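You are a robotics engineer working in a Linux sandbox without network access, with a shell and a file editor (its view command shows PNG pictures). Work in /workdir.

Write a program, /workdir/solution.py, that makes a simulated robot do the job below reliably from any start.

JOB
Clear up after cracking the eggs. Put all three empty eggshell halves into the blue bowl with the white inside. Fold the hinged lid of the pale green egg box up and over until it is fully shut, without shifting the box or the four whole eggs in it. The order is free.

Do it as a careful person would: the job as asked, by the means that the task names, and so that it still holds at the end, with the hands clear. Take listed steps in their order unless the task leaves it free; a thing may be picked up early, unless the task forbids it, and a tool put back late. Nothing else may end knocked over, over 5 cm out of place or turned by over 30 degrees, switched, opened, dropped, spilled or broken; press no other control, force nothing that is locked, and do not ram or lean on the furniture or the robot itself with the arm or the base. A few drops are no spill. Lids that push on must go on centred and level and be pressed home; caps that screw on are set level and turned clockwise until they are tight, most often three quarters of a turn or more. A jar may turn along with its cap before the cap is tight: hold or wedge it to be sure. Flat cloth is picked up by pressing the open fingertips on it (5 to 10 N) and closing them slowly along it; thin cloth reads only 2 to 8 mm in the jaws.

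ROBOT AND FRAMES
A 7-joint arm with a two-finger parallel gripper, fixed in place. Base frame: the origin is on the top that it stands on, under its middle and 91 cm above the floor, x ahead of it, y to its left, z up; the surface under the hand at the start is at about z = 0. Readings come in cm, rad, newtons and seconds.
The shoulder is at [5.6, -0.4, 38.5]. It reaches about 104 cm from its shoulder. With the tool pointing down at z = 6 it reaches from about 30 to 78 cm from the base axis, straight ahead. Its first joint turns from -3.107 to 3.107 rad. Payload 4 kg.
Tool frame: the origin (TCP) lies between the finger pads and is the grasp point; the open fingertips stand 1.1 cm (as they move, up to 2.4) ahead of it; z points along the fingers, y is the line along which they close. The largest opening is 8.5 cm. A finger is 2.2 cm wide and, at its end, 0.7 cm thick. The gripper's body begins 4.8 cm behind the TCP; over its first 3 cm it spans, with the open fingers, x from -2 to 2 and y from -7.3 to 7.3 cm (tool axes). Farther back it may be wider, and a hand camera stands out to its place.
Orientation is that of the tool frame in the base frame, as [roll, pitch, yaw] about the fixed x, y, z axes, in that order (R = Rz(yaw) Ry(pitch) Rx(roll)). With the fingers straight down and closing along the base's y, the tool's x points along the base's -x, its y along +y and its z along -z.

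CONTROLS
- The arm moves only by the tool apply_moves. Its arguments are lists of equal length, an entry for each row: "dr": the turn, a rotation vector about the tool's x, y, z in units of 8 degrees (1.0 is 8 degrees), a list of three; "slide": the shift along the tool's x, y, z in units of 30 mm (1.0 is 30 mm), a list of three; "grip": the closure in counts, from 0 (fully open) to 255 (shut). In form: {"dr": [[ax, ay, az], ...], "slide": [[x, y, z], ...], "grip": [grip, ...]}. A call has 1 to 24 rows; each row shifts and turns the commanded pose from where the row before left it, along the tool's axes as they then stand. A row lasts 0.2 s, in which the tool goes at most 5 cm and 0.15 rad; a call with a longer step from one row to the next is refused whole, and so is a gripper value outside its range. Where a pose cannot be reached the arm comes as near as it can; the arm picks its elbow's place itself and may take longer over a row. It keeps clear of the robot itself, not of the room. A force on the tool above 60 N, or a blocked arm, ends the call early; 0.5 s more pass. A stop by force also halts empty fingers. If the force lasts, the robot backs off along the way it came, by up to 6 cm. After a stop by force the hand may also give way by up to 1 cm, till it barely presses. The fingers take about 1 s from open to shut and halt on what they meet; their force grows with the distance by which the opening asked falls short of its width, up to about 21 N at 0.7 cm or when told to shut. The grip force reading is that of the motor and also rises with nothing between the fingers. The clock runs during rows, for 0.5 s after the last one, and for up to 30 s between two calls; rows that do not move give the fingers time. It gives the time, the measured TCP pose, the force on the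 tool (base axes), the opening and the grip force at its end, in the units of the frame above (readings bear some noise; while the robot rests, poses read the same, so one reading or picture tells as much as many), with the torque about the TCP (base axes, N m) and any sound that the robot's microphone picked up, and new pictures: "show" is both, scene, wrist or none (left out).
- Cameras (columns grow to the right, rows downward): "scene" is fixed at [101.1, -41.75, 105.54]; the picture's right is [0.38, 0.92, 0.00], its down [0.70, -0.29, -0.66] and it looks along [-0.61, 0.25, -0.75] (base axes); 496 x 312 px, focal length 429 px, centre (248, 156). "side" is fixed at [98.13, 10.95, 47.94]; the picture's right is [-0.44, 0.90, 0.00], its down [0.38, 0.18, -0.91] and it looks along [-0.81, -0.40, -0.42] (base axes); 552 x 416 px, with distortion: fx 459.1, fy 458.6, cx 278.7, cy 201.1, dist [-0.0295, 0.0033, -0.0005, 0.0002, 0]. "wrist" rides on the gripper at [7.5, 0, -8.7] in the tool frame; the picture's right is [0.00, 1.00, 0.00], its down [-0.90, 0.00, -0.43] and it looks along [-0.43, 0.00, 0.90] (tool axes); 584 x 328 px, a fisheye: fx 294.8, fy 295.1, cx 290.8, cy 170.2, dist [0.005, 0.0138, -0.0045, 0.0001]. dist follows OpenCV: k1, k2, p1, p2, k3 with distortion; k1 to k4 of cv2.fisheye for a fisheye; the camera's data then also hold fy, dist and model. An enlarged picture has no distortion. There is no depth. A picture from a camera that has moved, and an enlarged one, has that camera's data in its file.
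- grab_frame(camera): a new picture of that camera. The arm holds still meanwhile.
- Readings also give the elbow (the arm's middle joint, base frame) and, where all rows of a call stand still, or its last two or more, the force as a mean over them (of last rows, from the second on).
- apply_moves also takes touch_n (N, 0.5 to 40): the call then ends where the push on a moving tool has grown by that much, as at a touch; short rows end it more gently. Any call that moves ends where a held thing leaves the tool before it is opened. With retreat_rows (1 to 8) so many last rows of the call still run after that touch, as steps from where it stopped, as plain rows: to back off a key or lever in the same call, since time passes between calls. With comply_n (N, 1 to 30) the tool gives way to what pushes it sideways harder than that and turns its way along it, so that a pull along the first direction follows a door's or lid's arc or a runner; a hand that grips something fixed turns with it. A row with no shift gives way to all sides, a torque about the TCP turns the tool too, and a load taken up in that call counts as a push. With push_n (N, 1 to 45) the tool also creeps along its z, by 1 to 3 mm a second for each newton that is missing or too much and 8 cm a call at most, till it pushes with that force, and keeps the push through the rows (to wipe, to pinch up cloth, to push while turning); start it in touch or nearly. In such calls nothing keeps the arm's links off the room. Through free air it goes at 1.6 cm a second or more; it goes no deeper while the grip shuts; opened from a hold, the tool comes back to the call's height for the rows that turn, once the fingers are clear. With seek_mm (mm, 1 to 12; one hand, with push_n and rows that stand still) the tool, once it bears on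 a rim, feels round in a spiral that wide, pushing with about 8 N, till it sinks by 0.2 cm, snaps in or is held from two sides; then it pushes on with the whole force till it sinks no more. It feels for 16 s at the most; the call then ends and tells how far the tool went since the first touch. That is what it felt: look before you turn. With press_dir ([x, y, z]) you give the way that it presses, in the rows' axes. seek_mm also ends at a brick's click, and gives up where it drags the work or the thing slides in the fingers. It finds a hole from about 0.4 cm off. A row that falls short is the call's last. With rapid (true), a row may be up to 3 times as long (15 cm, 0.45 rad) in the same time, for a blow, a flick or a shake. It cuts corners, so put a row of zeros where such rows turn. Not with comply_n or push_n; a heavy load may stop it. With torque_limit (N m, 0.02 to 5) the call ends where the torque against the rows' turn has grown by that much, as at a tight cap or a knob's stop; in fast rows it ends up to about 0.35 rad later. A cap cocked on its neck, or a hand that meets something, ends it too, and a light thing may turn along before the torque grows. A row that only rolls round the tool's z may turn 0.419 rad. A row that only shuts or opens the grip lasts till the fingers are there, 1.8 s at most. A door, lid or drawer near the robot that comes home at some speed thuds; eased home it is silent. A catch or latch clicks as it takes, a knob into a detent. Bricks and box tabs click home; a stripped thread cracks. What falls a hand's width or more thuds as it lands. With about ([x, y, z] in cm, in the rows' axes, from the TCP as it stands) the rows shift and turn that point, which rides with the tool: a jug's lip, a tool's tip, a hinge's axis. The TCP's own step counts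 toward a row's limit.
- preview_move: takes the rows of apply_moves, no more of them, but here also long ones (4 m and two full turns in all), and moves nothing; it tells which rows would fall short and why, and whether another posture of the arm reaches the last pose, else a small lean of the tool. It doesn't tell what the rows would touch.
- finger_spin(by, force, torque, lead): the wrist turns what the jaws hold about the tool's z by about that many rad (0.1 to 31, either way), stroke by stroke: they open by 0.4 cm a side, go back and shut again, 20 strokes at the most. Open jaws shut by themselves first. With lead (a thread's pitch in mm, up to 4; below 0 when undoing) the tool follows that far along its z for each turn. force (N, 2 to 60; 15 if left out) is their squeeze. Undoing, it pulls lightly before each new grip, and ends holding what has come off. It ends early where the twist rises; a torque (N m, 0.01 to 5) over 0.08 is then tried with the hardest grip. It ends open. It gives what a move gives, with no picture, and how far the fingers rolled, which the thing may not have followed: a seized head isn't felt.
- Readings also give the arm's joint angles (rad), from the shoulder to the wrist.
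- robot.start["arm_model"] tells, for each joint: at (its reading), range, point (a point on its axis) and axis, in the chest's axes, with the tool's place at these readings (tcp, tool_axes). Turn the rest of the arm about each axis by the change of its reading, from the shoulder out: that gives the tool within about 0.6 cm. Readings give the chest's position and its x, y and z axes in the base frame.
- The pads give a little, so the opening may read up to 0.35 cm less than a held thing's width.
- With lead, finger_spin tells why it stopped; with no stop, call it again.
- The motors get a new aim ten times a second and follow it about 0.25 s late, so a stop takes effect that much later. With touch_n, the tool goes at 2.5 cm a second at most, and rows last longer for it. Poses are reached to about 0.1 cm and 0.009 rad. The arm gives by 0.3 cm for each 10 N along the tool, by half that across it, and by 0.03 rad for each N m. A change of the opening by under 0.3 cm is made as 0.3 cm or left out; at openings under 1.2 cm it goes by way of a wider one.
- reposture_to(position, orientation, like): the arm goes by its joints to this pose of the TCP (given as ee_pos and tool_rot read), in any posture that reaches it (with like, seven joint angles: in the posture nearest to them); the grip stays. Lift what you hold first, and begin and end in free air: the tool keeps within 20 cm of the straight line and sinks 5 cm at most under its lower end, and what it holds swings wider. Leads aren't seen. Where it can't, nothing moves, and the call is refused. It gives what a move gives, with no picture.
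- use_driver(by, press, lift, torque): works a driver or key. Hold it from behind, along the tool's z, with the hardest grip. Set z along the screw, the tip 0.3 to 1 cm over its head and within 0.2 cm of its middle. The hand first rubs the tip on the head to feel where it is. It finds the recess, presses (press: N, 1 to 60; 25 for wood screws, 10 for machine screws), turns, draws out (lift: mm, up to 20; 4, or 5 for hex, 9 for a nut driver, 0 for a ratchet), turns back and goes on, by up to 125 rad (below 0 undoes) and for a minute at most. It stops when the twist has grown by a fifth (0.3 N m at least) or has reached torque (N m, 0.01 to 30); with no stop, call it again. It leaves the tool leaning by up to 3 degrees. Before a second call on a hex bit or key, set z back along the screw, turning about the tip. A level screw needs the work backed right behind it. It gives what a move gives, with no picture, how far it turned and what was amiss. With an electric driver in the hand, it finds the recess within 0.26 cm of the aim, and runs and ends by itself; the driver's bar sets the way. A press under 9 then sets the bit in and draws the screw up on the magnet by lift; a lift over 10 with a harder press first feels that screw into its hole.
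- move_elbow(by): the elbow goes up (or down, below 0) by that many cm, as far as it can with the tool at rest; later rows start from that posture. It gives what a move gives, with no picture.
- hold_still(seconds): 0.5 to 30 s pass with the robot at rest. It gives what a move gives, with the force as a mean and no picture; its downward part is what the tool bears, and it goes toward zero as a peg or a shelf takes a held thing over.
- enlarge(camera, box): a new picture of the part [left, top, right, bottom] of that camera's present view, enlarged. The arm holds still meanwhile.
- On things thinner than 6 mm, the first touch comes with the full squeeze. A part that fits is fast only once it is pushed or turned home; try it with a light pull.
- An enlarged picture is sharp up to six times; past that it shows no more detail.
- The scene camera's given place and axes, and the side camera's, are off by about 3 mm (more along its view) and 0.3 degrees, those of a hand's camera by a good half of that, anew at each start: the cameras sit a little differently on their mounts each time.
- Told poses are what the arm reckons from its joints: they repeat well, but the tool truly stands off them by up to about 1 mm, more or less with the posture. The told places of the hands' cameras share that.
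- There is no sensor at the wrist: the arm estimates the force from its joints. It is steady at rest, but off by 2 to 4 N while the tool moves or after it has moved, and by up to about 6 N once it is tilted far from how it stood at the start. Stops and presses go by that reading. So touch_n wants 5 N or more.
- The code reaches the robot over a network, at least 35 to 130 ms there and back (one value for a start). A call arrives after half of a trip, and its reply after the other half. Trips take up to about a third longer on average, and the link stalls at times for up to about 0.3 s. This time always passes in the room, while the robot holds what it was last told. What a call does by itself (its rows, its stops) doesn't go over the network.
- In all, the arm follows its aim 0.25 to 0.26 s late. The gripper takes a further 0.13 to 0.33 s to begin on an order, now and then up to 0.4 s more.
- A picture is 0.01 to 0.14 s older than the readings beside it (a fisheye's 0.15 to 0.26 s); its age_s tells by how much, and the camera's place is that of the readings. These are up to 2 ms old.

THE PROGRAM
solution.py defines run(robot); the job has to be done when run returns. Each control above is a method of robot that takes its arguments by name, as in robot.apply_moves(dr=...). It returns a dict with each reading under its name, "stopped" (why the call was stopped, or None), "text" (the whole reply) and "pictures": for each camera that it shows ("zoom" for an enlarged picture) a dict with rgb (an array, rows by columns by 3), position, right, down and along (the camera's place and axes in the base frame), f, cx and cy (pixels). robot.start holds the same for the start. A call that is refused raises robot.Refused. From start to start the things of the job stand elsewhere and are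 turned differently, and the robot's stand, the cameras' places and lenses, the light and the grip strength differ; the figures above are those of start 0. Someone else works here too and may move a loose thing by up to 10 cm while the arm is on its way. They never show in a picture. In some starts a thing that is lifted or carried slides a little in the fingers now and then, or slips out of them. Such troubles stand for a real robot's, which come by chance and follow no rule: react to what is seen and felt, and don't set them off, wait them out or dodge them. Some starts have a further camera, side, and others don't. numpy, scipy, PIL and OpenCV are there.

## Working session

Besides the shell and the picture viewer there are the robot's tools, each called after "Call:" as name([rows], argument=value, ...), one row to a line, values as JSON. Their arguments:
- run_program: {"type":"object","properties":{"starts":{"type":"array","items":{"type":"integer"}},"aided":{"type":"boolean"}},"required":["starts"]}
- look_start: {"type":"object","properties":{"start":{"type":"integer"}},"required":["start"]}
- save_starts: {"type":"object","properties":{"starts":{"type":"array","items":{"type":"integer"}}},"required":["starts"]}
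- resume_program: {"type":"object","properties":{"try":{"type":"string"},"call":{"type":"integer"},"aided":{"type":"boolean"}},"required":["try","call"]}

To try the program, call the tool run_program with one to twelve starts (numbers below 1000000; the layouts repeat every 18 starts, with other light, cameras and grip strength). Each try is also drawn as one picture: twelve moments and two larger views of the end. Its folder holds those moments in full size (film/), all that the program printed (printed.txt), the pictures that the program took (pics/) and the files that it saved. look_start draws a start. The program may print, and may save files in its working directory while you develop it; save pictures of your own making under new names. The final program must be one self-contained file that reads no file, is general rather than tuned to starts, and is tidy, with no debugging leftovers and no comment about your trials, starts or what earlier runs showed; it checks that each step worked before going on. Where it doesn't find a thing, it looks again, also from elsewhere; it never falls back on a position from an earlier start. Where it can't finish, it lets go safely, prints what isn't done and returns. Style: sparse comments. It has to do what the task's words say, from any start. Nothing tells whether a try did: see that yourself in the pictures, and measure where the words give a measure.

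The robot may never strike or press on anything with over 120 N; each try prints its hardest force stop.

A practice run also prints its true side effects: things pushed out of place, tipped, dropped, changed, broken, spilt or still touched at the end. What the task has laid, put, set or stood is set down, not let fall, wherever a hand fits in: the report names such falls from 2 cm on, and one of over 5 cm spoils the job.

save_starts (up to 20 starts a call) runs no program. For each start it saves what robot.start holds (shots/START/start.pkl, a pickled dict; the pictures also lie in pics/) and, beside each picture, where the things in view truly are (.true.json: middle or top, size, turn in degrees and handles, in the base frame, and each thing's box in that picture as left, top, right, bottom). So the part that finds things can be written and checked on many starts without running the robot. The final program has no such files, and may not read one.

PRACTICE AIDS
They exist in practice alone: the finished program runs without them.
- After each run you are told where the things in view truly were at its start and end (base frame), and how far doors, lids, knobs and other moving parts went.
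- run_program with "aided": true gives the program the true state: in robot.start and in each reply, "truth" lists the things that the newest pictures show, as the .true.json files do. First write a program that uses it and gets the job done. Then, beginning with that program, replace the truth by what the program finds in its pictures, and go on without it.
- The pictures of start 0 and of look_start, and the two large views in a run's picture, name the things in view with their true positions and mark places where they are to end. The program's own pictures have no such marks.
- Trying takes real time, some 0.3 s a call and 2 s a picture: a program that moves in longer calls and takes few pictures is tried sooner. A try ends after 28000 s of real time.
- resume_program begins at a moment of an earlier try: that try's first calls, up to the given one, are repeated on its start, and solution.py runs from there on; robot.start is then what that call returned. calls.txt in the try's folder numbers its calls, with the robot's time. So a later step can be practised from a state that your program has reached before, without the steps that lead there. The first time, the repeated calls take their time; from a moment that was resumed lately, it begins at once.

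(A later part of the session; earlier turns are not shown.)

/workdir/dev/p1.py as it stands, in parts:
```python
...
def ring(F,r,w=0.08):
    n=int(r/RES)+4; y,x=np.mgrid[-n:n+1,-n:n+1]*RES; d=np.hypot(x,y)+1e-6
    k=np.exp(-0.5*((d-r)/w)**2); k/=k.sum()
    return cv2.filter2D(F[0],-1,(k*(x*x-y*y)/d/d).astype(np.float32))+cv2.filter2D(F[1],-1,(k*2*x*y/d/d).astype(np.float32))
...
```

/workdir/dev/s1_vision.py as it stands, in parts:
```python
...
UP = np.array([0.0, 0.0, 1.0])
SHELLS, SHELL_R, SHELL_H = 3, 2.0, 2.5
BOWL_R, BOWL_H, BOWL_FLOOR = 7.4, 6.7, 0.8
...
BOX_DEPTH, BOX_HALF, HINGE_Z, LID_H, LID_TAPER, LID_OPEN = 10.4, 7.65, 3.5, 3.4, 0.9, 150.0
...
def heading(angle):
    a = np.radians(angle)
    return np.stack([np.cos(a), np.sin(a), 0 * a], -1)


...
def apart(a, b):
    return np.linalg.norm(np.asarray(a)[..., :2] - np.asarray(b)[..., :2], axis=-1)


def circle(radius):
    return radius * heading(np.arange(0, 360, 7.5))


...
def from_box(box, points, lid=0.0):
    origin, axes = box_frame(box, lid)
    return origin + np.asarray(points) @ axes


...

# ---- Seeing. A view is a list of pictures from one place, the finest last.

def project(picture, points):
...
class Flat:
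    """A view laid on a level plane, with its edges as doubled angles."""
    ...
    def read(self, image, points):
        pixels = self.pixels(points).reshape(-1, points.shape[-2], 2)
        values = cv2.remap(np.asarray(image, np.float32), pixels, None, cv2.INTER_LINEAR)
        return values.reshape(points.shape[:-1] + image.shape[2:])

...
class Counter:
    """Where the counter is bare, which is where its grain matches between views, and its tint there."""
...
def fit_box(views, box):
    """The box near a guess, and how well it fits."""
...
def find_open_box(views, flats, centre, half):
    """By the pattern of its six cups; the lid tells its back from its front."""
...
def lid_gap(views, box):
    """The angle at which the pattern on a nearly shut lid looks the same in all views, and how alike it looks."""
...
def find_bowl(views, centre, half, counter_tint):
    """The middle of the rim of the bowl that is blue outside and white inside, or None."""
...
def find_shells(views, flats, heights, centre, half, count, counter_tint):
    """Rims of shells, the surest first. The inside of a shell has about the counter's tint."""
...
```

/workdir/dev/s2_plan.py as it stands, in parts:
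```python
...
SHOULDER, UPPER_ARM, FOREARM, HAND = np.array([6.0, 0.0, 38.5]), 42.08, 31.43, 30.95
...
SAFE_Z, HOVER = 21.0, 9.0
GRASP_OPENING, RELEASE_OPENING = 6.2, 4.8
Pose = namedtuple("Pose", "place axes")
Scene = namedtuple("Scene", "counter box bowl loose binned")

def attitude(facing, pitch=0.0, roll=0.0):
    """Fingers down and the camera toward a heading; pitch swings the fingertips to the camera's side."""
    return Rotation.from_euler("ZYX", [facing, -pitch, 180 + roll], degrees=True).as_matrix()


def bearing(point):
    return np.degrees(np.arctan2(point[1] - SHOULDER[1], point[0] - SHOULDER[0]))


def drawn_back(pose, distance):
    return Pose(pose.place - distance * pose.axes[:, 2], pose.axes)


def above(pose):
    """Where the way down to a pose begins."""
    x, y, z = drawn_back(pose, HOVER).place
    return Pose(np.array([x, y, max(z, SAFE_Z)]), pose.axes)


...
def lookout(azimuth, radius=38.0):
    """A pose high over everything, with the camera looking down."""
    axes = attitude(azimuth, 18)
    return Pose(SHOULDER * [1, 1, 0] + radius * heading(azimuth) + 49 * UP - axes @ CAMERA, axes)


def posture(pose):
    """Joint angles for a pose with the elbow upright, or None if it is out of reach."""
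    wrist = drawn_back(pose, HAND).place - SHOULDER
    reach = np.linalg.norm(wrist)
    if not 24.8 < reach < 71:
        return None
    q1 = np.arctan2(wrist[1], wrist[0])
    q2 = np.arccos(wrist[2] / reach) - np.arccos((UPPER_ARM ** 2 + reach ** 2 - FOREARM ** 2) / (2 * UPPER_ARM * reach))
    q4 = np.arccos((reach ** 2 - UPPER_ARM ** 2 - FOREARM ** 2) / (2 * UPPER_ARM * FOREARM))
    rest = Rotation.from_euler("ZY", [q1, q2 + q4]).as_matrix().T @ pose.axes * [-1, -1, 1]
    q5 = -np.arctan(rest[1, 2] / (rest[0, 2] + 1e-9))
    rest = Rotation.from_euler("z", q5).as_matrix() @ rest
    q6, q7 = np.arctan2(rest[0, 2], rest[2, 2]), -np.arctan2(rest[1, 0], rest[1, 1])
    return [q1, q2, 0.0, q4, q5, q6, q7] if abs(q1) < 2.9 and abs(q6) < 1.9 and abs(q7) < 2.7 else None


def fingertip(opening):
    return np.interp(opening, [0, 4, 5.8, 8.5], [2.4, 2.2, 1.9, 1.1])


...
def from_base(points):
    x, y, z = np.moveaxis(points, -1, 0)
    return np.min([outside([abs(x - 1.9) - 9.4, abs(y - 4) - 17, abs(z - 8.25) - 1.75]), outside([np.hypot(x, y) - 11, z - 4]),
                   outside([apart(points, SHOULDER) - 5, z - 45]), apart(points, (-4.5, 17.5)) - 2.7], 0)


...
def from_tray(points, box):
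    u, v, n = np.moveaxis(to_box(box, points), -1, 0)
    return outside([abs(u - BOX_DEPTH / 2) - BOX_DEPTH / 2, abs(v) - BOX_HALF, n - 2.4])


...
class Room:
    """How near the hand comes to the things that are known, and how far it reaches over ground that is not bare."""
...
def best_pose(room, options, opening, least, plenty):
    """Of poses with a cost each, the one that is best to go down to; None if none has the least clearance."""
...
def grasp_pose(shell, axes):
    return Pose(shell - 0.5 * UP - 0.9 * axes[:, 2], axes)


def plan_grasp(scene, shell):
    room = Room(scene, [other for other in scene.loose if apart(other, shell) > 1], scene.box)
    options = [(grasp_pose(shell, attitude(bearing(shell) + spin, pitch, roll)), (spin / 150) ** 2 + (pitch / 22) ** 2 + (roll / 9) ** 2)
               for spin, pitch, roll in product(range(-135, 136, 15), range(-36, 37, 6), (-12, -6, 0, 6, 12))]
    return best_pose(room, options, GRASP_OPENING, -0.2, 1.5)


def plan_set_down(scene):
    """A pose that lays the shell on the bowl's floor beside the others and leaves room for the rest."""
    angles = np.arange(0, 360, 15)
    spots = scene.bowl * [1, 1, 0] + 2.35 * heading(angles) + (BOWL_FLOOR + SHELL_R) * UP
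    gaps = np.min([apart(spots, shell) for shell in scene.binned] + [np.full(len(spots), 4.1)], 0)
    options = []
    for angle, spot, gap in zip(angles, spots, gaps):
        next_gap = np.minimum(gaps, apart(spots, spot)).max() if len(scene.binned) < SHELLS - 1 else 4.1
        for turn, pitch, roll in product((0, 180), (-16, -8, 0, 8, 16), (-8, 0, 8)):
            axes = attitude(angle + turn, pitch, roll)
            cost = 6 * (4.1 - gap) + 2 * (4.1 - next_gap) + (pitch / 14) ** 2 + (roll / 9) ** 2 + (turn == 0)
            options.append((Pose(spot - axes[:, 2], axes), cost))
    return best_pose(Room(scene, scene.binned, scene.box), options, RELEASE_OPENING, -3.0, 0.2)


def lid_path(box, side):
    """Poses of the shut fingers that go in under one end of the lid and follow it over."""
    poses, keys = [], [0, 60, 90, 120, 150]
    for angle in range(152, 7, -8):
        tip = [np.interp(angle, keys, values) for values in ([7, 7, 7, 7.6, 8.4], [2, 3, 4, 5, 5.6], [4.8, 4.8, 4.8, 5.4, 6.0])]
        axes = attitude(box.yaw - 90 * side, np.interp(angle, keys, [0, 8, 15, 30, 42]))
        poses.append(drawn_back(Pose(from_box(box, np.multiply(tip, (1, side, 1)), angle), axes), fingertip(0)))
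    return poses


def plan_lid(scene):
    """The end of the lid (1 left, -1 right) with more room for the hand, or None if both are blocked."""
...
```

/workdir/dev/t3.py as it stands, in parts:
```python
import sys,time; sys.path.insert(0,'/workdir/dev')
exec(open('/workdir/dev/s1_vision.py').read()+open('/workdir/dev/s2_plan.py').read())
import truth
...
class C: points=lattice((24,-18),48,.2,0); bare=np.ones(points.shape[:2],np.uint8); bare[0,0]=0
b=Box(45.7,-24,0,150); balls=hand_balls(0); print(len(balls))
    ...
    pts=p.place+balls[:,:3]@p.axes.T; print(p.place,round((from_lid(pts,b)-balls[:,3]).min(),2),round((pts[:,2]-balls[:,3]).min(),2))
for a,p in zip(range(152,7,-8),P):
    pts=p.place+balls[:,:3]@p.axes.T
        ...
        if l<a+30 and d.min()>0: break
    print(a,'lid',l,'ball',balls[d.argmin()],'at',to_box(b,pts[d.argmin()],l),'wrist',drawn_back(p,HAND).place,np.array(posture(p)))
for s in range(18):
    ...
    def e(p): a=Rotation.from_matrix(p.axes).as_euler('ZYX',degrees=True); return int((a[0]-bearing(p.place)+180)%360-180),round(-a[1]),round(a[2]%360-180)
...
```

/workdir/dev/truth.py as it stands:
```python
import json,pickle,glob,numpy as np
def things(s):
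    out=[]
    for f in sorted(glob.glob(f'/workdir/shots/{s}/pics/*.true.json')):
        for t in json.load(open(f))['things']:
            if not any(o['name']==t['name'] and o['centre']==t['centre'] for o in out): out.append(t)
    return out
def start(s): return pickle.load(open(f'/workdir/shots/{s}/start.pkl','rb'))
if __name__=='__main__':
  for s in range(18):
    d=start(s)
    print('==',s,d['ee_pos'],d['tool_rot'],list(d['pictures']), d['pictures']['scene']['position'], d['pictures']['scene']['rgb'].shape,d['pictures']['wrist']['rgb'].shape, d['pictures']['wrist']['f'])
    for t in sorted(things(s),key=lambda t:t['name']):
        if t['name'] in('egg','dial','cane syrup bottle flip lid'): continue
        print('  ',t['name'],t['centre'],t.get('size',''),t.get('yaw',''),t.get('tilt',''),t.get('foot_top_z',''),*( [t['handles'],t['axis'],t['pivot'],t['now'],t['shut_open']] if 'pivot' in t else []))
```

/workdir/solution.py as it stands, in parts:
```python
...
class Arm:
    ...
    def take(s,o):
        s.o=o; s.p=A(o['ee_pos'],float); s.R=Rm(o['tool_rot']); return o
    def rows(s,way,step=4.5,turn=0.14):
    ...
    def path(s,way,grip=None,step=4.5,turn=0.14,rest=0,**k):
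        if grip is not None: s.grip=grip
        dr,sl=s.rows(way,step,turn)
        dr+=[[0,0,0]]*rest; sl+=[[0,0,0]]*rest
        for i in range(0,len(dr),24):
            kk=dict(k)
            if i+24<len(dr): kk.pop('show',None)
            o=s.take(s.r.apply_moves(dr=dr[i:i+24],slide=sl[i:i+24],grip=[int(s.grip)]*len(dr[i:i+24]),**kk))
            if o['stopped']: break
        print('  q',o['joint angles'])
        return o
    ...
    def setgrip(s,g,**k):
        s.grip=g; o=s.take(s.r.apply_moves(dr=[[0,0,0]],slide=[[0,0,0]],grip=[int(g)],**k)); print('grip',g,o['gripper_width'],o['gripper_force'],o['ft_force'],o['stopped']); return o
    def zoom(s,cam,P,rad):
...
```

```bash
cd /workdir && python3 - <<'E'
import re
p='dev/s2_plan.py'; s=open(p).read()
def rep(a,b):
    global s
    i=s.index(a); j=s.index('\n\n\n',i) if '\n\n\n' in s[i:] else len(s)
    s=s[:i]+b.strip('\n')+s[j:]
rep('def attitude(','''
def attitude(azimuth, spin=0.0, lean=0.0, sway=0.0):
    """Fingers down and the camera outward, then spun; lean swings the fingertips outward, sway to the left."""
    return Rotation.from_euler("ZYX", [azimuth, -lean, sway], degrees=True).as_matrix() @ \\
        Rotation.from_euler("ZX", [spin, 180], degrees=True).as_matrix()
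''')
s=s.replace("attitude(azimuth, 18)","attitude(azimuth, lean=18)")
rep('def posture(','''
def posture(pose):
    """Joint angles for a pose with the elbow upright, or None if it is out of reach."""
    wrist = drawn_back(pose, HAND).place - SHOULDER
    reach, q1 = np.linalg.norm(wrist), np.arctan2(wrist[1], wrist[0])
    if not (24.8 < reach < 71 and abs(q1) < 2.9):
        return None
    q2 = np.arccos(wrist[2] / reach) - np.arccos((UPPER_ARM ** 2 + reach ** 2 - FOREARM ** 2) / (2 * UPPER_ARM * reach))
    q4 = np.arccos((reach ** 2 - UPPER_ARM ** 2 - FOREARM ** 2) / (2 * UPPER_ARM * FOREARM))
    hand, wrists = Rotation.from_euler("ZY", [q1, q2 + q4]).as_matrix().T @ pose.axes * [-1, -1, 1], []
    for sign in (1, -1):
        q5 = -np.arctan2(sign * hand[1, 2], sign * hand[0, 2])
        rest = Rotation.from_euler("z", q5).as_matrix() @ hand
        q6, q7 = np.arctan2(rest[0, 2], rest[2, 2]), -np.arctan2(rest[1, 0], rest[1, 1])
        if abs(q5) < 2.5 and abs(q6) < 1.9 and abs(q7) < 2.7:
            wrists.append((abs(q5), [q1, q2, 0.0, q4, q5, q6, q7]))
    return min(wrists)[1] if wrists else None
''')
rep('def plan_grasp(','''
def awkwardness(axes, spin, lean, sway):
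    slope = np.degrees(np.arcsin(axes[2, 1]))
    return (spin / 150) ** 2 + (lean / 22) ** 2 + (sway / 10) ** 2 + (slope / 9) ** 2


def plan_grasp(scene, shell):
    options = []
    for angles in product(range(-135, 136, 15), range(-36, 31, 6), range(-24, 25, 8)):
        axes = attitude(bearing(shell), *angles)
        if abs(axes[2, 1]) < 0.25:
            options.append((grasp_pose(shell, axes), awkwardness(axes, *angles)))
    room = Room(scene, [other for other in scene.loose if apart(other, shell) > 1], scene.box)
    return best_pose(room, options, GRASP_OPENING, -0.2, 1.5)
''')
rep('def plan_set_down(','''
def plan_set_down(scene):
    """A pose that lays the shell on the bowl's floor beside the others and leaves room for the rest."""
    angles = np.arange(-180, 180, 15)
    spots = scene.bowl * [1, 1, 0] + 2.35 * heading(bearing(scene.bowl) + angles) + (BOWL_FLOOR + SHELL_R) * UP
    gaps = np.min([apart(spots, shell) for shell in scene.binned] + [np.full(len(spots), 4.0)], 0)
    options = []
    for angle, spot, gap in zip(angles, spots, gaps):
        next_gap = np.minimum(gaps, apart(spots, spot)).max() if len(scene.binned) < SHELLS - 1 else 4.0
        for (spin, overhang), lean in product(((angle % 360 - 180, 0), (angle, 3)), range(-24, 1, 4)):
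            axes = attitude(bearing(scene.bowl), spin, lean)
            cost = 6 * (4 - gap) + 2 * (4 - next_gap) + overhang + awkwardness(axes, spin, lean, 0)
            options.append((Pose(spot - axes[:, 2], axes), cost))
    return best_pose(Room(scene, scene.binned, scene.box), options, RELEASE_OPENING, -3.0, 0.2)
''')
rep('def lid_path(','''
def lid_path(box, side):
    """Poses of the shut fingers that go in under one end of the lid and follow it over."""
    axes, poses = attitude(box.yaw, -90 * side, sway=-40 * side), []
    for angle in range(154, 0, -8):
        tip = [np.interp(angle, (0, 70, 150), values) for values in ((7.5, 7.5, 8.4), (1.5, 4.0, 5.8), (5.4, 5.0, 5.8))]
        poses.append(drawn_back(Pose(from_box(box, np.multiply(tip, (1, side, 1)), angle), axes), fingertip(0)))
    return poses
''')
open(p,'w').write(s.rstrip('\n')+'\n')
p='dev/t3.py'; s=open(p).read()
s=s.replace('range(152,7,-8)','range(154,0,-8)').replace("    print(a,'lid'","    if a%16==10 or a<3: print(a,'lid'")
open(p,'w').write(s)
E
python3 dev/t3.py
cat > dev/s3_job.py <<'E'


# ---- Moving

class Stuck(Exception):
    """A move did not go as planned."""


class Arm:
    def __init__(self, robot):
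        self.robot, self.grip = robot, 0
        self.note(robot.start)

    def note(self, reply):
        self.reply = reply
        self.pose = Pose(np.array(reply["ee_pos"], float), Rotation.from_euler("xyz", reply["tool_rot"]).as_matrix())
        return reply["stopped"]

    def follow(self, poses, step=4.0, **options):
        """Goes through the poses on straight lines; returns why it was stopped, if it was."""
        (place, axes), turns, slides = self.pose, [], []
        for pose in poses:
            turn = Rotation.from_matrix(axes.T @ pose.axes).as_rotvec()
            rows = int(max(1, np.ceil(np.linalg.norm(pose.place - place) / step), np.ceil(np.linalg.norm(turn) / 0.13)))
            for _ in range(rows):
                turns.append((np.degrees(turn) / rows / 8).tolist())
                slides.append((axes.T @ (pose.place - place) / rows / 3).tolist())
                axes = axes @ Rotation.from_rotvec(turn / rows).as_matrix()
            place = pose.place
        for i in range(0, len(turns), 24):
            rows = dict(dr=turns[i:i + 24], slide=slides[i:i + 24], grip=[self.grip] * len(turns[i:i + 24]))
            if self.note(self.robot.apply_moves(**rows, **options)):
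                break
        return self.reply["stopped"]

    def distance(self, pose):
        return np.linalg.norm(pose.place - self.pose.place)

    def go(self, *poses, **options):
        stopped = self.follow(poses, **options)
        if self.distance(poses[-1]) > 1.0:
            raise Stuck(stopped or "the arm fell short")

    def swing(self, pose):
        """Goes through free air, and ends with the elbow upright."""
        try:
            self.note(self.robot.reposture_to(position=pose.place.tolist(), like=posture(pose),
                                              orientation=Rotation.from_matrix(pose.axes).as_euler("xyz").tolist()))
        except self.robot.Refused:
            self.follow([pose])
        if self.distance(pose) > 1.0:
            raise Stuck(self.reply["stopped"] or "the arm fell short")

    def shifted(self, shift):
        return Pose(self.pose.place + shift, self.pose.axes)

    def feel(self, goal, near, force=6, step=0.4):
        """Goes toward a goal until it is near it or meets something twice at one place; returns the way left."""
        last = np.inf
        while self.follow([goal], step=step, touch_n=force) and near < self.distance(goal) < last - 0.4:
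            last = self.distance(goal)
            self.follow([self.shifted(0.6 * (self.pose.place - goal.place) / last)])
        return self.distance(goal)

    def set_opening(self, opening):
        self.grip = int(np.interp(opening, [0, 2.5, 4.0, 6.2, 8.5], [255, 180, 135, 70, 0]))
        self.note(self.robot.apply_moves(dr=[[0, 0, 0]], slide=[[0, 0, 0]], grip=[self.grip]))

    def holds(self):
        return self.reply["gripper_force"] > 5 and self.reply["gripper_width"] > 1.5

    def view(self, boxes):
        whole = self.robot.grab_frame(camera="wrist")["pictures"]["wrist"]
        parts = [[int(round(edge)) for edge in box] for box in boxes(whole)]
        return [whole] + [self.robot.enlarge(camera="wrist", box=part)["pictures"]["zoom"] for part in parts]

    def wide_view(self):
        def tiles(picture):
            height, width = picture["rgb"].shape[:2]
            side = 0.6 * height
            return [(x, y, x + side, y + side) for x, y in ((width / 2 - side, 0), (width / 2, 0), ((width - side) / 2, height - side))]
        return self.view(tiles)

    def close_view(self, point, radius):
        def around(picture):
            pixels = np.clip(project(picture, point + circle(radius)), 0, picture["rgb"].shape[1::-1])
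            return [(*pixels.min(0), *pixels.max(0))] if np.ptp(pixels, axis=0).min() > 30 else []
        return self.view(around)


# ---- The job

class Job:
    CENTRE, HALF = (24.0, -18.0), 46.0

    def __init__(self, robot):
        self.arm, self.box = Arm(robot), None

    def leave_start(self):
        """Draws the wrist in before rising, as there may be a shelf overhead, then turns the camera outward."""
        arm, azimuth = self.arm, bearing(self.arm.pose.place)
        spin = -np.degrees(arm.reply["joint angles"][6] + arm.reply["joint angles"][4])
        spin += (np.degrees(np.arctan2(*arm.pose.axes[1::-1, 0])) - azimuth - spin + 180) % 360 - 180
        goal = lookout(azimuth).place
        lifted = Pose(arm.pose.place + [0, 0, min(4, goal[2] - arm.pose.place[2])], attitude(azimuth, spin, 28))
        arm.go(lifted, *[Pose(goal, attitude(azimuth, spin * share, 18)) for share in (1, 0.5, 0)])

    def rise(self):
        arm = self.arm
        if arm.pose.place[2] < SAFE_Z - 1:
            arm.go(drawn_back(arm.pose, 5), above(arm.pose))

    def approach(self, pose):
        self.arm.swing(lookout(bearing(pose.place)))
        self.arm.swing(above(pose))
        self.arm.go(drawn_back(pose, HOVER))

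    def survey(self, azimuths=(-90, -62, -34, -6, 22), radius=38.0):
        arm, views = self.arm, []
        self.rise()
        arm.swing(lookout(bearing(arm.pose.place)))
        arm.set_opening(8.5)
        for azimuth in sorted(azimuths, reverse=bool(bearing(arm.pose.place) > np.mean(azimuths))):
            arm.swing(lookout(azimuth, radius))
            views.append(arm.wide_view())
        return self.read_scene(views)

    def read_scene(self, views):
        area = (self.CENTRE, self.HALF)
        counter, flats = Counter(views, *area), [Flat(view, *area, 0.1, HINGE_Z) for view in views]
        box, fit = find_open_box(views, flats, *area)
        if fit > 0.55:
            self.box = box
        elif self.box is not None:
            box, fit = fit_box(views, self.box._replace(lid=0))
            gap, match = lid_gap(views, box)
            self.box = box._replace(lid=max(0, gap)) if match > 0.5 else self.box._replace(lid=90)
        bowl = find_bowl(views, *area, counter.tint)
        shells = [ring.middle for ring in find_shells(views, flats, np.arange(1.4, 6), *area, 24, counter.tint)]
        shells = [shell for shell in shells if from_base(shell) > 0 and (self.box is None or from_tray(shell, self.box) > 0)]
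        binned = [shell for shell in shells if bowl is not None and apart(shell, bowl) < BOWL_R - 1][:SHELLS]
        loose = [shell for shell in shells if bowl is None or apart(shell, bowl) > BOWL_R - 1][:SHELLS - len(binned)]
        return Scene(counter, self.box, bowl, loose, binned)

    def shut_lid(self, scene, side):
        arm, box = self.arm, scene.box
        self.approach(lid_path(box, side)[0])
        if box.lid > 90:
            box, fit = fit_box([arm.close_view(from_box(box, (0, 0, 0)), 13)], box)
            if fit < 0.45:
                raise Stuck("the egg box is not where it was")
        path = lid_path(box, side)
        arm.set_opening(0.2)
        if arm.feel(path[0], 0.5) > 0.8:
            raise Stuck("no room under the lid")
        arm.go(*path[1:], step=0.7, touch_n=12)
        arm.feel(arm.shifted(-2.5 * UP), 1.5, step=0.15)
        arm.go(arm.shifted(5 * UP), arm.shifted(22 * UP))

    def pick(self, scene, shell, pose):
        arm = self.arm
        self.approach(pose)
        arm.set_opening(GRASP_OPENING)
        views = [arm.close_view(shell, 5)]
        rings = find_shells(views, [Flat(views[0], shell, 5, 0.1, shell[2])], [shell[2]], shell, 1.5, 1, scene.counter.tint)
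        if not rings:
            raise Stuck("the shell is not where it was")
        pose = grasp_pose(rings[0].middle, pose.axes)
        arm.go(drawn_back(pose, 6.5))
        if arm.feel(pose, 0.3) > 1.2:
            raise Stuck("the fingers met something beside the shell")
        if arm.reply["stopped"]:
            arm.follow([drawn_back(arm.pose, 0.4)])
        for opening in (3.4, 2.2):
            arm.set_opening(opening)
            if arm.holds():
                break
        self.rise()
        if not arm.holds():
            raise Stuck("the shell is not in the fingers")

    def set_down(self, scene):
        arm = self.arm
        pose = plan_set_down(scene)
        arm.swing(above(pose))
        bowl = find_bowl([arm.close_view(scene.bowl, 10)], scene.bowl, 12, scene.counter.tint)
        if bowl is not None:
            pose = Pose(pose.place + bowl - scene.bowl, pose.axes)
        arm.go(drawn_back(pose, HOVER), drawn_back(pose, 7))
        arm.feel(drawn_back(pose, -1), 1.5)
        arm.follow([drawn_back(arm.pose, 0.3)])
        arm.set_opening(RELEASE_OPENING)

    def work(self):
        self.leave_start()
        for _ in range(8):
            scene = self.survey()
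            try:
                side = plan_lid(scene) if scene.box is not None and scene.box.lid > 3 else None
                if side:
                    self.shut_lid(scene, side)
                elif scene.loose:
                    shell = scene.loose[0]
                    self.pick(scene, shell, plan_grasp(scene, shell))
                    self.set_down(scene)
                else:
                    break
            except Stuck as trouble:
                print("Trying again:", trouble)


def run(robot):
    Job(robot).work()
E
cat > dev/s9_debug.py <<'E'


# DEV ONLY
import time as _time, json as _json
np.set_printoptions(precision=2, suppress=True, linewidth=220)
_log = open("log.txt", "w")
def _say(*a):
    print(*a, file=_log, flush=True)
def _short(x):
    if isinstance(x, Ring): return f"R{x.middle}{x.score:.2f}"
    if isinstance(x, Pose): return f"P{x.place}z{x.axes[:,2]}"
    if isinstance(x, Box): return f"B{np.array(x)}"
    if isinstance(x, Scene): return f"S box {_short(x.box)} bowl {x.bowl} loose {_short(x.loose)} binned {_short(x.binned)}"
    if isinstance(x, (list, tuple)): return "[" + " ".join(_short(y) for y in x) + "]"
    if isinstance(x, (float, np.floating)): return f"{x:.2f}"
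    return str(x)
def _wrap(f, name):
    def g(*a, **k):
        r = f(*a, **k); _say("  =", name, _short(r)); return r
    return g
for _n in ("fit_box", "lid_gap", "find_bowl", "find_shells", "plan_grasp", "plan_set_down", "plan_lid"):
    globals()[_n] = _wrap(globals()[_n], _n)
Job.read_scene = _wrap(Job.read_scene, "SCENE")
class _Robot:
    def __init__(s, r): s.r, s.start, s.Refused, s.n, s.known = r, r.start, r.Refused, 0, ""
    def __getattr__(s, name):
        def g(**k):
            try: o = getattr(s.r, name)(**k)
            except s.Refused as e:
                _say("REFUSED", name, e); print("REFUSED", name, e); raise
            s.n += 1
            if name in ("grab_frame", "enlarge"):
                if name == "grab_frame": _say(s.n, "PIC")
                if "truth" in o and name == "grab_frame":
                    _say("  T", _json.dumps([{q: t[q] for q in ("name", "centre", "tilt", "yaw", "now", "pivot", "axis", "foot_top_z") if q in t} for t in o["truth"] if t["name"].startswith("egg ")]))
            else:
                extra = [l for l in o["text"].split("\n") if not l.startswith(("clock", "ee_pos", "tool_rot", "ft_", "gripper_", "joint a", "elbow", "chest"))]
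                _say(s.n, name[:5], len(k.get("dr", [])), k.get("touch_n", ""), "t", o["clock"], o["ee_pos"], "F", o["ft_force"], "w", o["gripper_width"], o["gripper_force"], "q", np.array(o["joint angles"]), "|", o["stopped"] or "", [e[:150] for e in extra if e] or "")
            return o
        return g
_run = run
def run(robot):
    _run(_Robot(robot))
E
cat > dev/mk.sh <<'E'
#!/bin/sh
cd /workdir; cat dev/s1_vision.py dev/s2_plan.py dev/s3_job.py > solution.py
[ "$1" = final ] || cat dev/s9_debug.py $1 >> solution.py
python3 -m pyflakes solution.py 2>/dev/null; python3 -m py_compile solution.py; wc -l solution.py
E
chmod +x dev/mk.sh; dev/mk.sh
```

```text
125
[ 35.61 -10.87  21.  ] 10.92 18.57
[ 35.61 -10.87  10.7 ] 3.39 8.27
[ 35.61 -12.8    8.4 ] 1.72 5.97
[ 35.61 -14.41   6.49] 0.52 4.06
[ 35.61 -15.69   4.96] 0.1 2.52
[ 35.61 -16.66   3.81] -0.08 1.38
154 lid 148 ball [ 1.1  -0.5  -1.9   0.85] at [9.44 7.72 2.99] wrist [35.61  3.24 27.52] [ 0.11  1.09  0.    2.29 -1.39 -0.71 -0.37]
138 lid 134 ball [ 0.5  -0.6  -0.73  0.65] at [9.39 7.16 3.92] wrist [35.76  2.97 30.36] [ 0.1   1.    0.    2.32 -1.46 -0.7  -0.27]
122 lid 117 ball [ 0.6  -2.4  -2.5   0.85] at [10.17  7.86  2.19] wrist [36.73  2.61 32.98] [ 0.08  0.91  0.    2.31 -1.56 -0.7  -0.12]
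106 lid 107 ball [ 0.5  -0.6  -0.05  0.65] at [9.92 6.   4.  ] wrist [38.37  2.25 35.17] [ 0.07  0.84  0.    2.27 -1.68 -0.7   0.05]
90 lid 93 ball [-0.5  -0.6  -0.05  0.65] at [9.51 6.41 4.11] wrist [40.5   1.89 36.77] [ 0.05  0.8   0.    2.2  -1.79 -0.72  0.22]
74 lid 77 ball [-0.5  -0.6   1.3   0.65] at [8.44 5.18 4.17] wrist [42.93  1.53 37.69] [ 0.04  0.78  0.    2.12 -1.88 -0.74  0.35]
58 lid 63 ball [-0.5  -0.6   1.3   0.65] at [8.65 4.66 4.1 ] wrist [45.38  1.01 38.09] [ 0.03  0.79  0.    2.04  1.21  0.76 -2.69]
42 lid 48 ball [-0.7  -0.35  2.    0.45] at [8.13 3.79 3.99] wrist [47.82  0.44 37.9 ] [ 0.01  0.82  0.    1.96  1.16  0.78 -2.61]
26 lid 33 ball [-0.7  -0.35  2.    0.45] at [8.3  3.22 3.99] wrist [50.14 -0.13 37.06] [-0.    0.86  0.    1.88  1.14  0.79 -2.56]
10 lid 19 ball [-0.7  -0.35  2.    0.45] at [8.53 2.65 3.85] wrist [52.16 -0.71 35.61] [-0.02  0.91  0.    1.81  1.13  0.79 -2.53]
2 lid 11 ball [-0.7  -0.35  2.    0.45] at [8.57 2.36 3.94] wrist [53.01 -0.99 34.69] [-0.02  0.94  0.    1.77  1.13  0.79 -2.52]
0 1 [((0, 0, 0), 7.6), ((-31, -16, -9), 1.0), ((0, 0, 0), 4.6)] | [((0, -4, 0), -0.1), ((124, 0, 0), -0.1), ((-124, 0, 0), -0.1)] 2.6
1 1 [((0, 0, 0), 6.3), ((0, -6, 0), 2.3), ((0, -12, 0), 1.7)] | [((0, -4, 0), -0.1), ((123, 0, 0), -0.1), ((-123, 0, 0), -0.1)] 2.4
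2 1 [((0, 0, 0), 4.3), ((0, -12, 0), 6.7), ((0, 0, 0), 7.9)] | [((0, -4, 0), -0.1), ((124, 0, 0), -0.1), ((-124, 0, 0), -0.1)] 2.4
3 1 [((0, 0, 0), 6.4), ((0, -24, 0), 2.9), ((0, -24, 0), 2.4)] | [((0, -4, 0), -0.1), ((124, 0, 0), -0.1), ((-124, 0, 0), -0.1)] 2.4
4 1 [((0, 0, 0), 9.2), ((0, -6, 0), 3.5), ((0, 0, 0), 4.8)] | [((0, -4, 0), -0.1), ((-123, 0, 0), -0.1), ((123, 0, 0), -0.1)] 2.5
5 1 [((0, 0, 0), 8.6), ((-30, -10, -6), 1.8), ((0, -24, 0), 3.4)] | [((0, -4, 0), -0.1), ((-124, 0, 0), -0.1), ((124, 0, 0), -0.1)] 2.5
6 1 [((0, 0, 0), 3.9), ((0, -24, 0), 2.8), ((0, -24, 0), 3.2)] | [((0, -4, 0), -0.1), ((124, 0, 0), -0.1), ((-124, 0, 0), -0.1)] 2.5
7 1 [((0, 0, 0), 3.5), ((-15, -6, -2), 1.9), ((0, 0, 0), 5.7)] | [((0, -4, 0), -0.1), ((123, 0, 0), -0.1), ((-123, 0, 0), -0.1)] 2.5
8 1 [((0, 0, 0), 7.8), ((0, -12, 0), 3.1), ((0, -18, 0), 2.1)] | [((0, -4, 0), -0.1), ((123, 0, 0), -0.1), ((-123, 0, 0), -0.1)] 2.4
9 1 [((0, 0, 0), 7.8), ((-15, 0, 0), 1.8), ((15, 0, 0), 1.5)] | [((0, -8, 0), -0.0), ((124, 0, 0), -0.1), ((-124, 0, 0), -0.1)] 2.4
10 1 [((0, 0, 0), 10.0), ((0, -30, 0), 4.0), ((0, 0, 0), 1.7)] | [((0, -4, 0), -0.1), ((123, 0, 0), -0.1), ((-123, 0, 0), -0.1)] 2.4
11 1 [((0, 0, 0), 3.4), ((30, 0, 0), 2.2), ((0, -18, 0), 6.7)] | [((0, -4, 0), -0.1), ((123, 0, 0), -0.1), ((-123, 0, 0), -0.1)] 2.4
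12 1 [((0, 0, 0), 5.3), ((0, -12, 0), 3.5), ((0, 0, 0), 4.6)] | [((0, -8, 0), -0.0), ((124, 2, 3), -0.2), ((-124, 2, -3), -0.2)] 2.4
13 1 [((0, 0, 0), 3.7), ((0, -18, 0), 1.9), ((0, -6, 0), 5.9)] | [((0, -4, 0), -0.1), ((-123, 0, 0), -0.1), ((123, 0, 0), -0.1)] 2.4
14 1 [((0, 0, 0), 4.1), ((0, -24, 0), 3.6), ((0, -18, 0), 1.5)] | [((0, -4, 0), -0.1), ((123, 0, 0), -0.1), ((-123, 0, 0), -0.1)] 2.4
15 None [((0, 0, 0), 6.7), ((32, -25, 6), 1.4), ((0, 0, 0), 5.0)] | [((0, -4, 0), -0.1), ((-123, 0, 0), -0.1), ((123, 0, 0), -0.1)] 2.4
16 1 [((0, 0, 0), 3.4), ((0, 0, 0), 2.8), ((0, -12, 0), 7.5)] | [((0, -4, 0), -0.1), ((123, 0, 0), -0.1), ((-123, 0, 0), -0.1)] 2.4
17 None [((0, 0, 0), 8.2), ((0, 0, 0), 4.6), ((0, 0, 0), 5.9)] | [((0, -4, 0), -0.1), ((124, 0, 0), -0.1), ((-124, 0, 0), -0.1)] 2.4
736 solution.py
```

```bash
cd /workdir && python3 - <<'E'
p='dev/s3_job.py'; s=open(p).read()
s=s.replace('''    def approach(self, pose):
        self.arm.swing(lookout(bearing(pose.place)))
''','''    def approach(self, pose, opening):
        self.arm.swing(lookout(bearing(pose.place)))
        self.arm.set_opening(opening)
''')
s=s.replace("self.approach(lid_path(box, side)[0])","self.approach(lid_path(box, side)[0], 0.2)").replace("        arm.set_opening(0.2)\n","")
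s=s.replace("self.approach(pose)\n        arm.set_opening(GRASP_OPENING)","self.approach(pose, GRASP_OPENING)")
open(p,'w').write(s)
E
dev/mk.sh
```

```text
735 solution.py
```

Call:
run_program(starts=[0], aided=true)

```text
start 0: the program ran to its end; ended at 544 s after 292 calls; force stops 0; side effects: none; picture: runs/008_start0/film.png
truly, at the start (base frame, cm): egg shell middle [53.5, -2.9, 3.7], turned 89.0 degrees; egg bowl middle [21.1, -23.4, 3.4], turned 89.0 degrees; egg shell middle [17.5, -12.2, 1.3], turned 98.0 degrees; egg shell middle [34.7, -11.6, 1.4], turned -18.0 degrees; egg box lid middle [39.9, -24.0, 4.1], turned to 150.0 degrees (shut 0.0, open 150.0); cane syrup bottle flip lid middle [20.5, -42.0, 17.1], turned to -0.0 degrees (shut 0.0, open 150.0); measuring jug middle [34.0, -45.0, 7.3], turned 20.0 degrees; cane syrup bottle middle [20.5, -42.0, 8.3], turned -100.0 degrees; egg middle [48.5, -29.1, 3.2], turned 144.0 degrees; egg middle [48.5, -24.0, 3.1], turned -95.0 degrees; dial middle [52.0, -42.0, 4.8], turned to 0.0 degrees (shut 0.0, open 355.0); egg middle [53.5, -29.0, 3.1], turned 85.0 degrees; kitchen roll middle [24.0, -59.0, 11.5], turned 180.0 degrees; egg middle [53.5, -24.0, 3.2], turned -155.0 degrees; egg box middle [51.0, -24.0, 1.7], turned 90.0 degrees; kitchen timer middle [52.0, -42.0, 1.7], turned -150.0 degrees
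truly, at the end (base frame, cm): egg shell middle [53.5, -2.9, 3.7], turned 89.0 degrees; egg bowl middle [21.1, -23.4, 3.4], turned 89.0 degrees; egg shell middle [17.5, -12.2, 1.3], turned 98.0 degrees; egg shell middle [34.7, -11.6, 1.4], turned -18.0 degrees; egg box lid middle [50.8, -24.1, 5.9], turned to -0.0 degrees (shut 0.0, open 150.0); egg middle [53.3, -24.0, 3.2], turned -152.0 degrees; egg middle [48.3, -24.3, 3.1], turned -92.0 degrees; egg box middle [50.8, -24.1, 1.7], turned 93.0 degrees; egg middle [53.5, -29.0, 3.1], turned 88.0 degrees; egg middle [48.6, -29.3, 3.2], turned 145.0 degrees; dial middle [52.0, -42.0, 4.8], turned to 0.0 degrees (shut 0.0, open 355.0); kitchen timer middle [52.0, -42.0, 1.7], turned -150.0 degrees; waffle iron plug middle [76.5, -14.7, 6.2], turned -180.0 degrees; cutting board middle [51.5, 3.8, 1.1], turned 178.0 degrees; measuring jug middle [34.0, -45.0, 7.3], turned 20.0 degrees; dishcloth middle [49.8, 10.1, 2.8], its own corners [[57.8, 17.1, 2.5], [42.8, 17.8, 2.5], [42.4, 17.2, 3.1], [57.5, 16.9, 3.1]], 53% lying open
truly, parts that move: egg box lid turns from 0 (shut) to 150 (open) degrees: 150 at the start, -0 to 150 on the way, -0 at the end; cane syrup bottle flip lid turns from 0 (shut) to 150 (open) degrees: -0 at the start, -0 to -0 on the way, -0 at the end; dial turns from 0 (shut) to 355 (open) degrees: 0 at the start, 0 to 0 on the way, 0 at the end; waffle iron lid turns from 0 (shut) to 122 (open) degrees: 122 at the start, 122 to 122 on the way, 122 at the end
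Trying again: stopped in row 3: the held thing left the tool; the commanded pose is now the measured one
```

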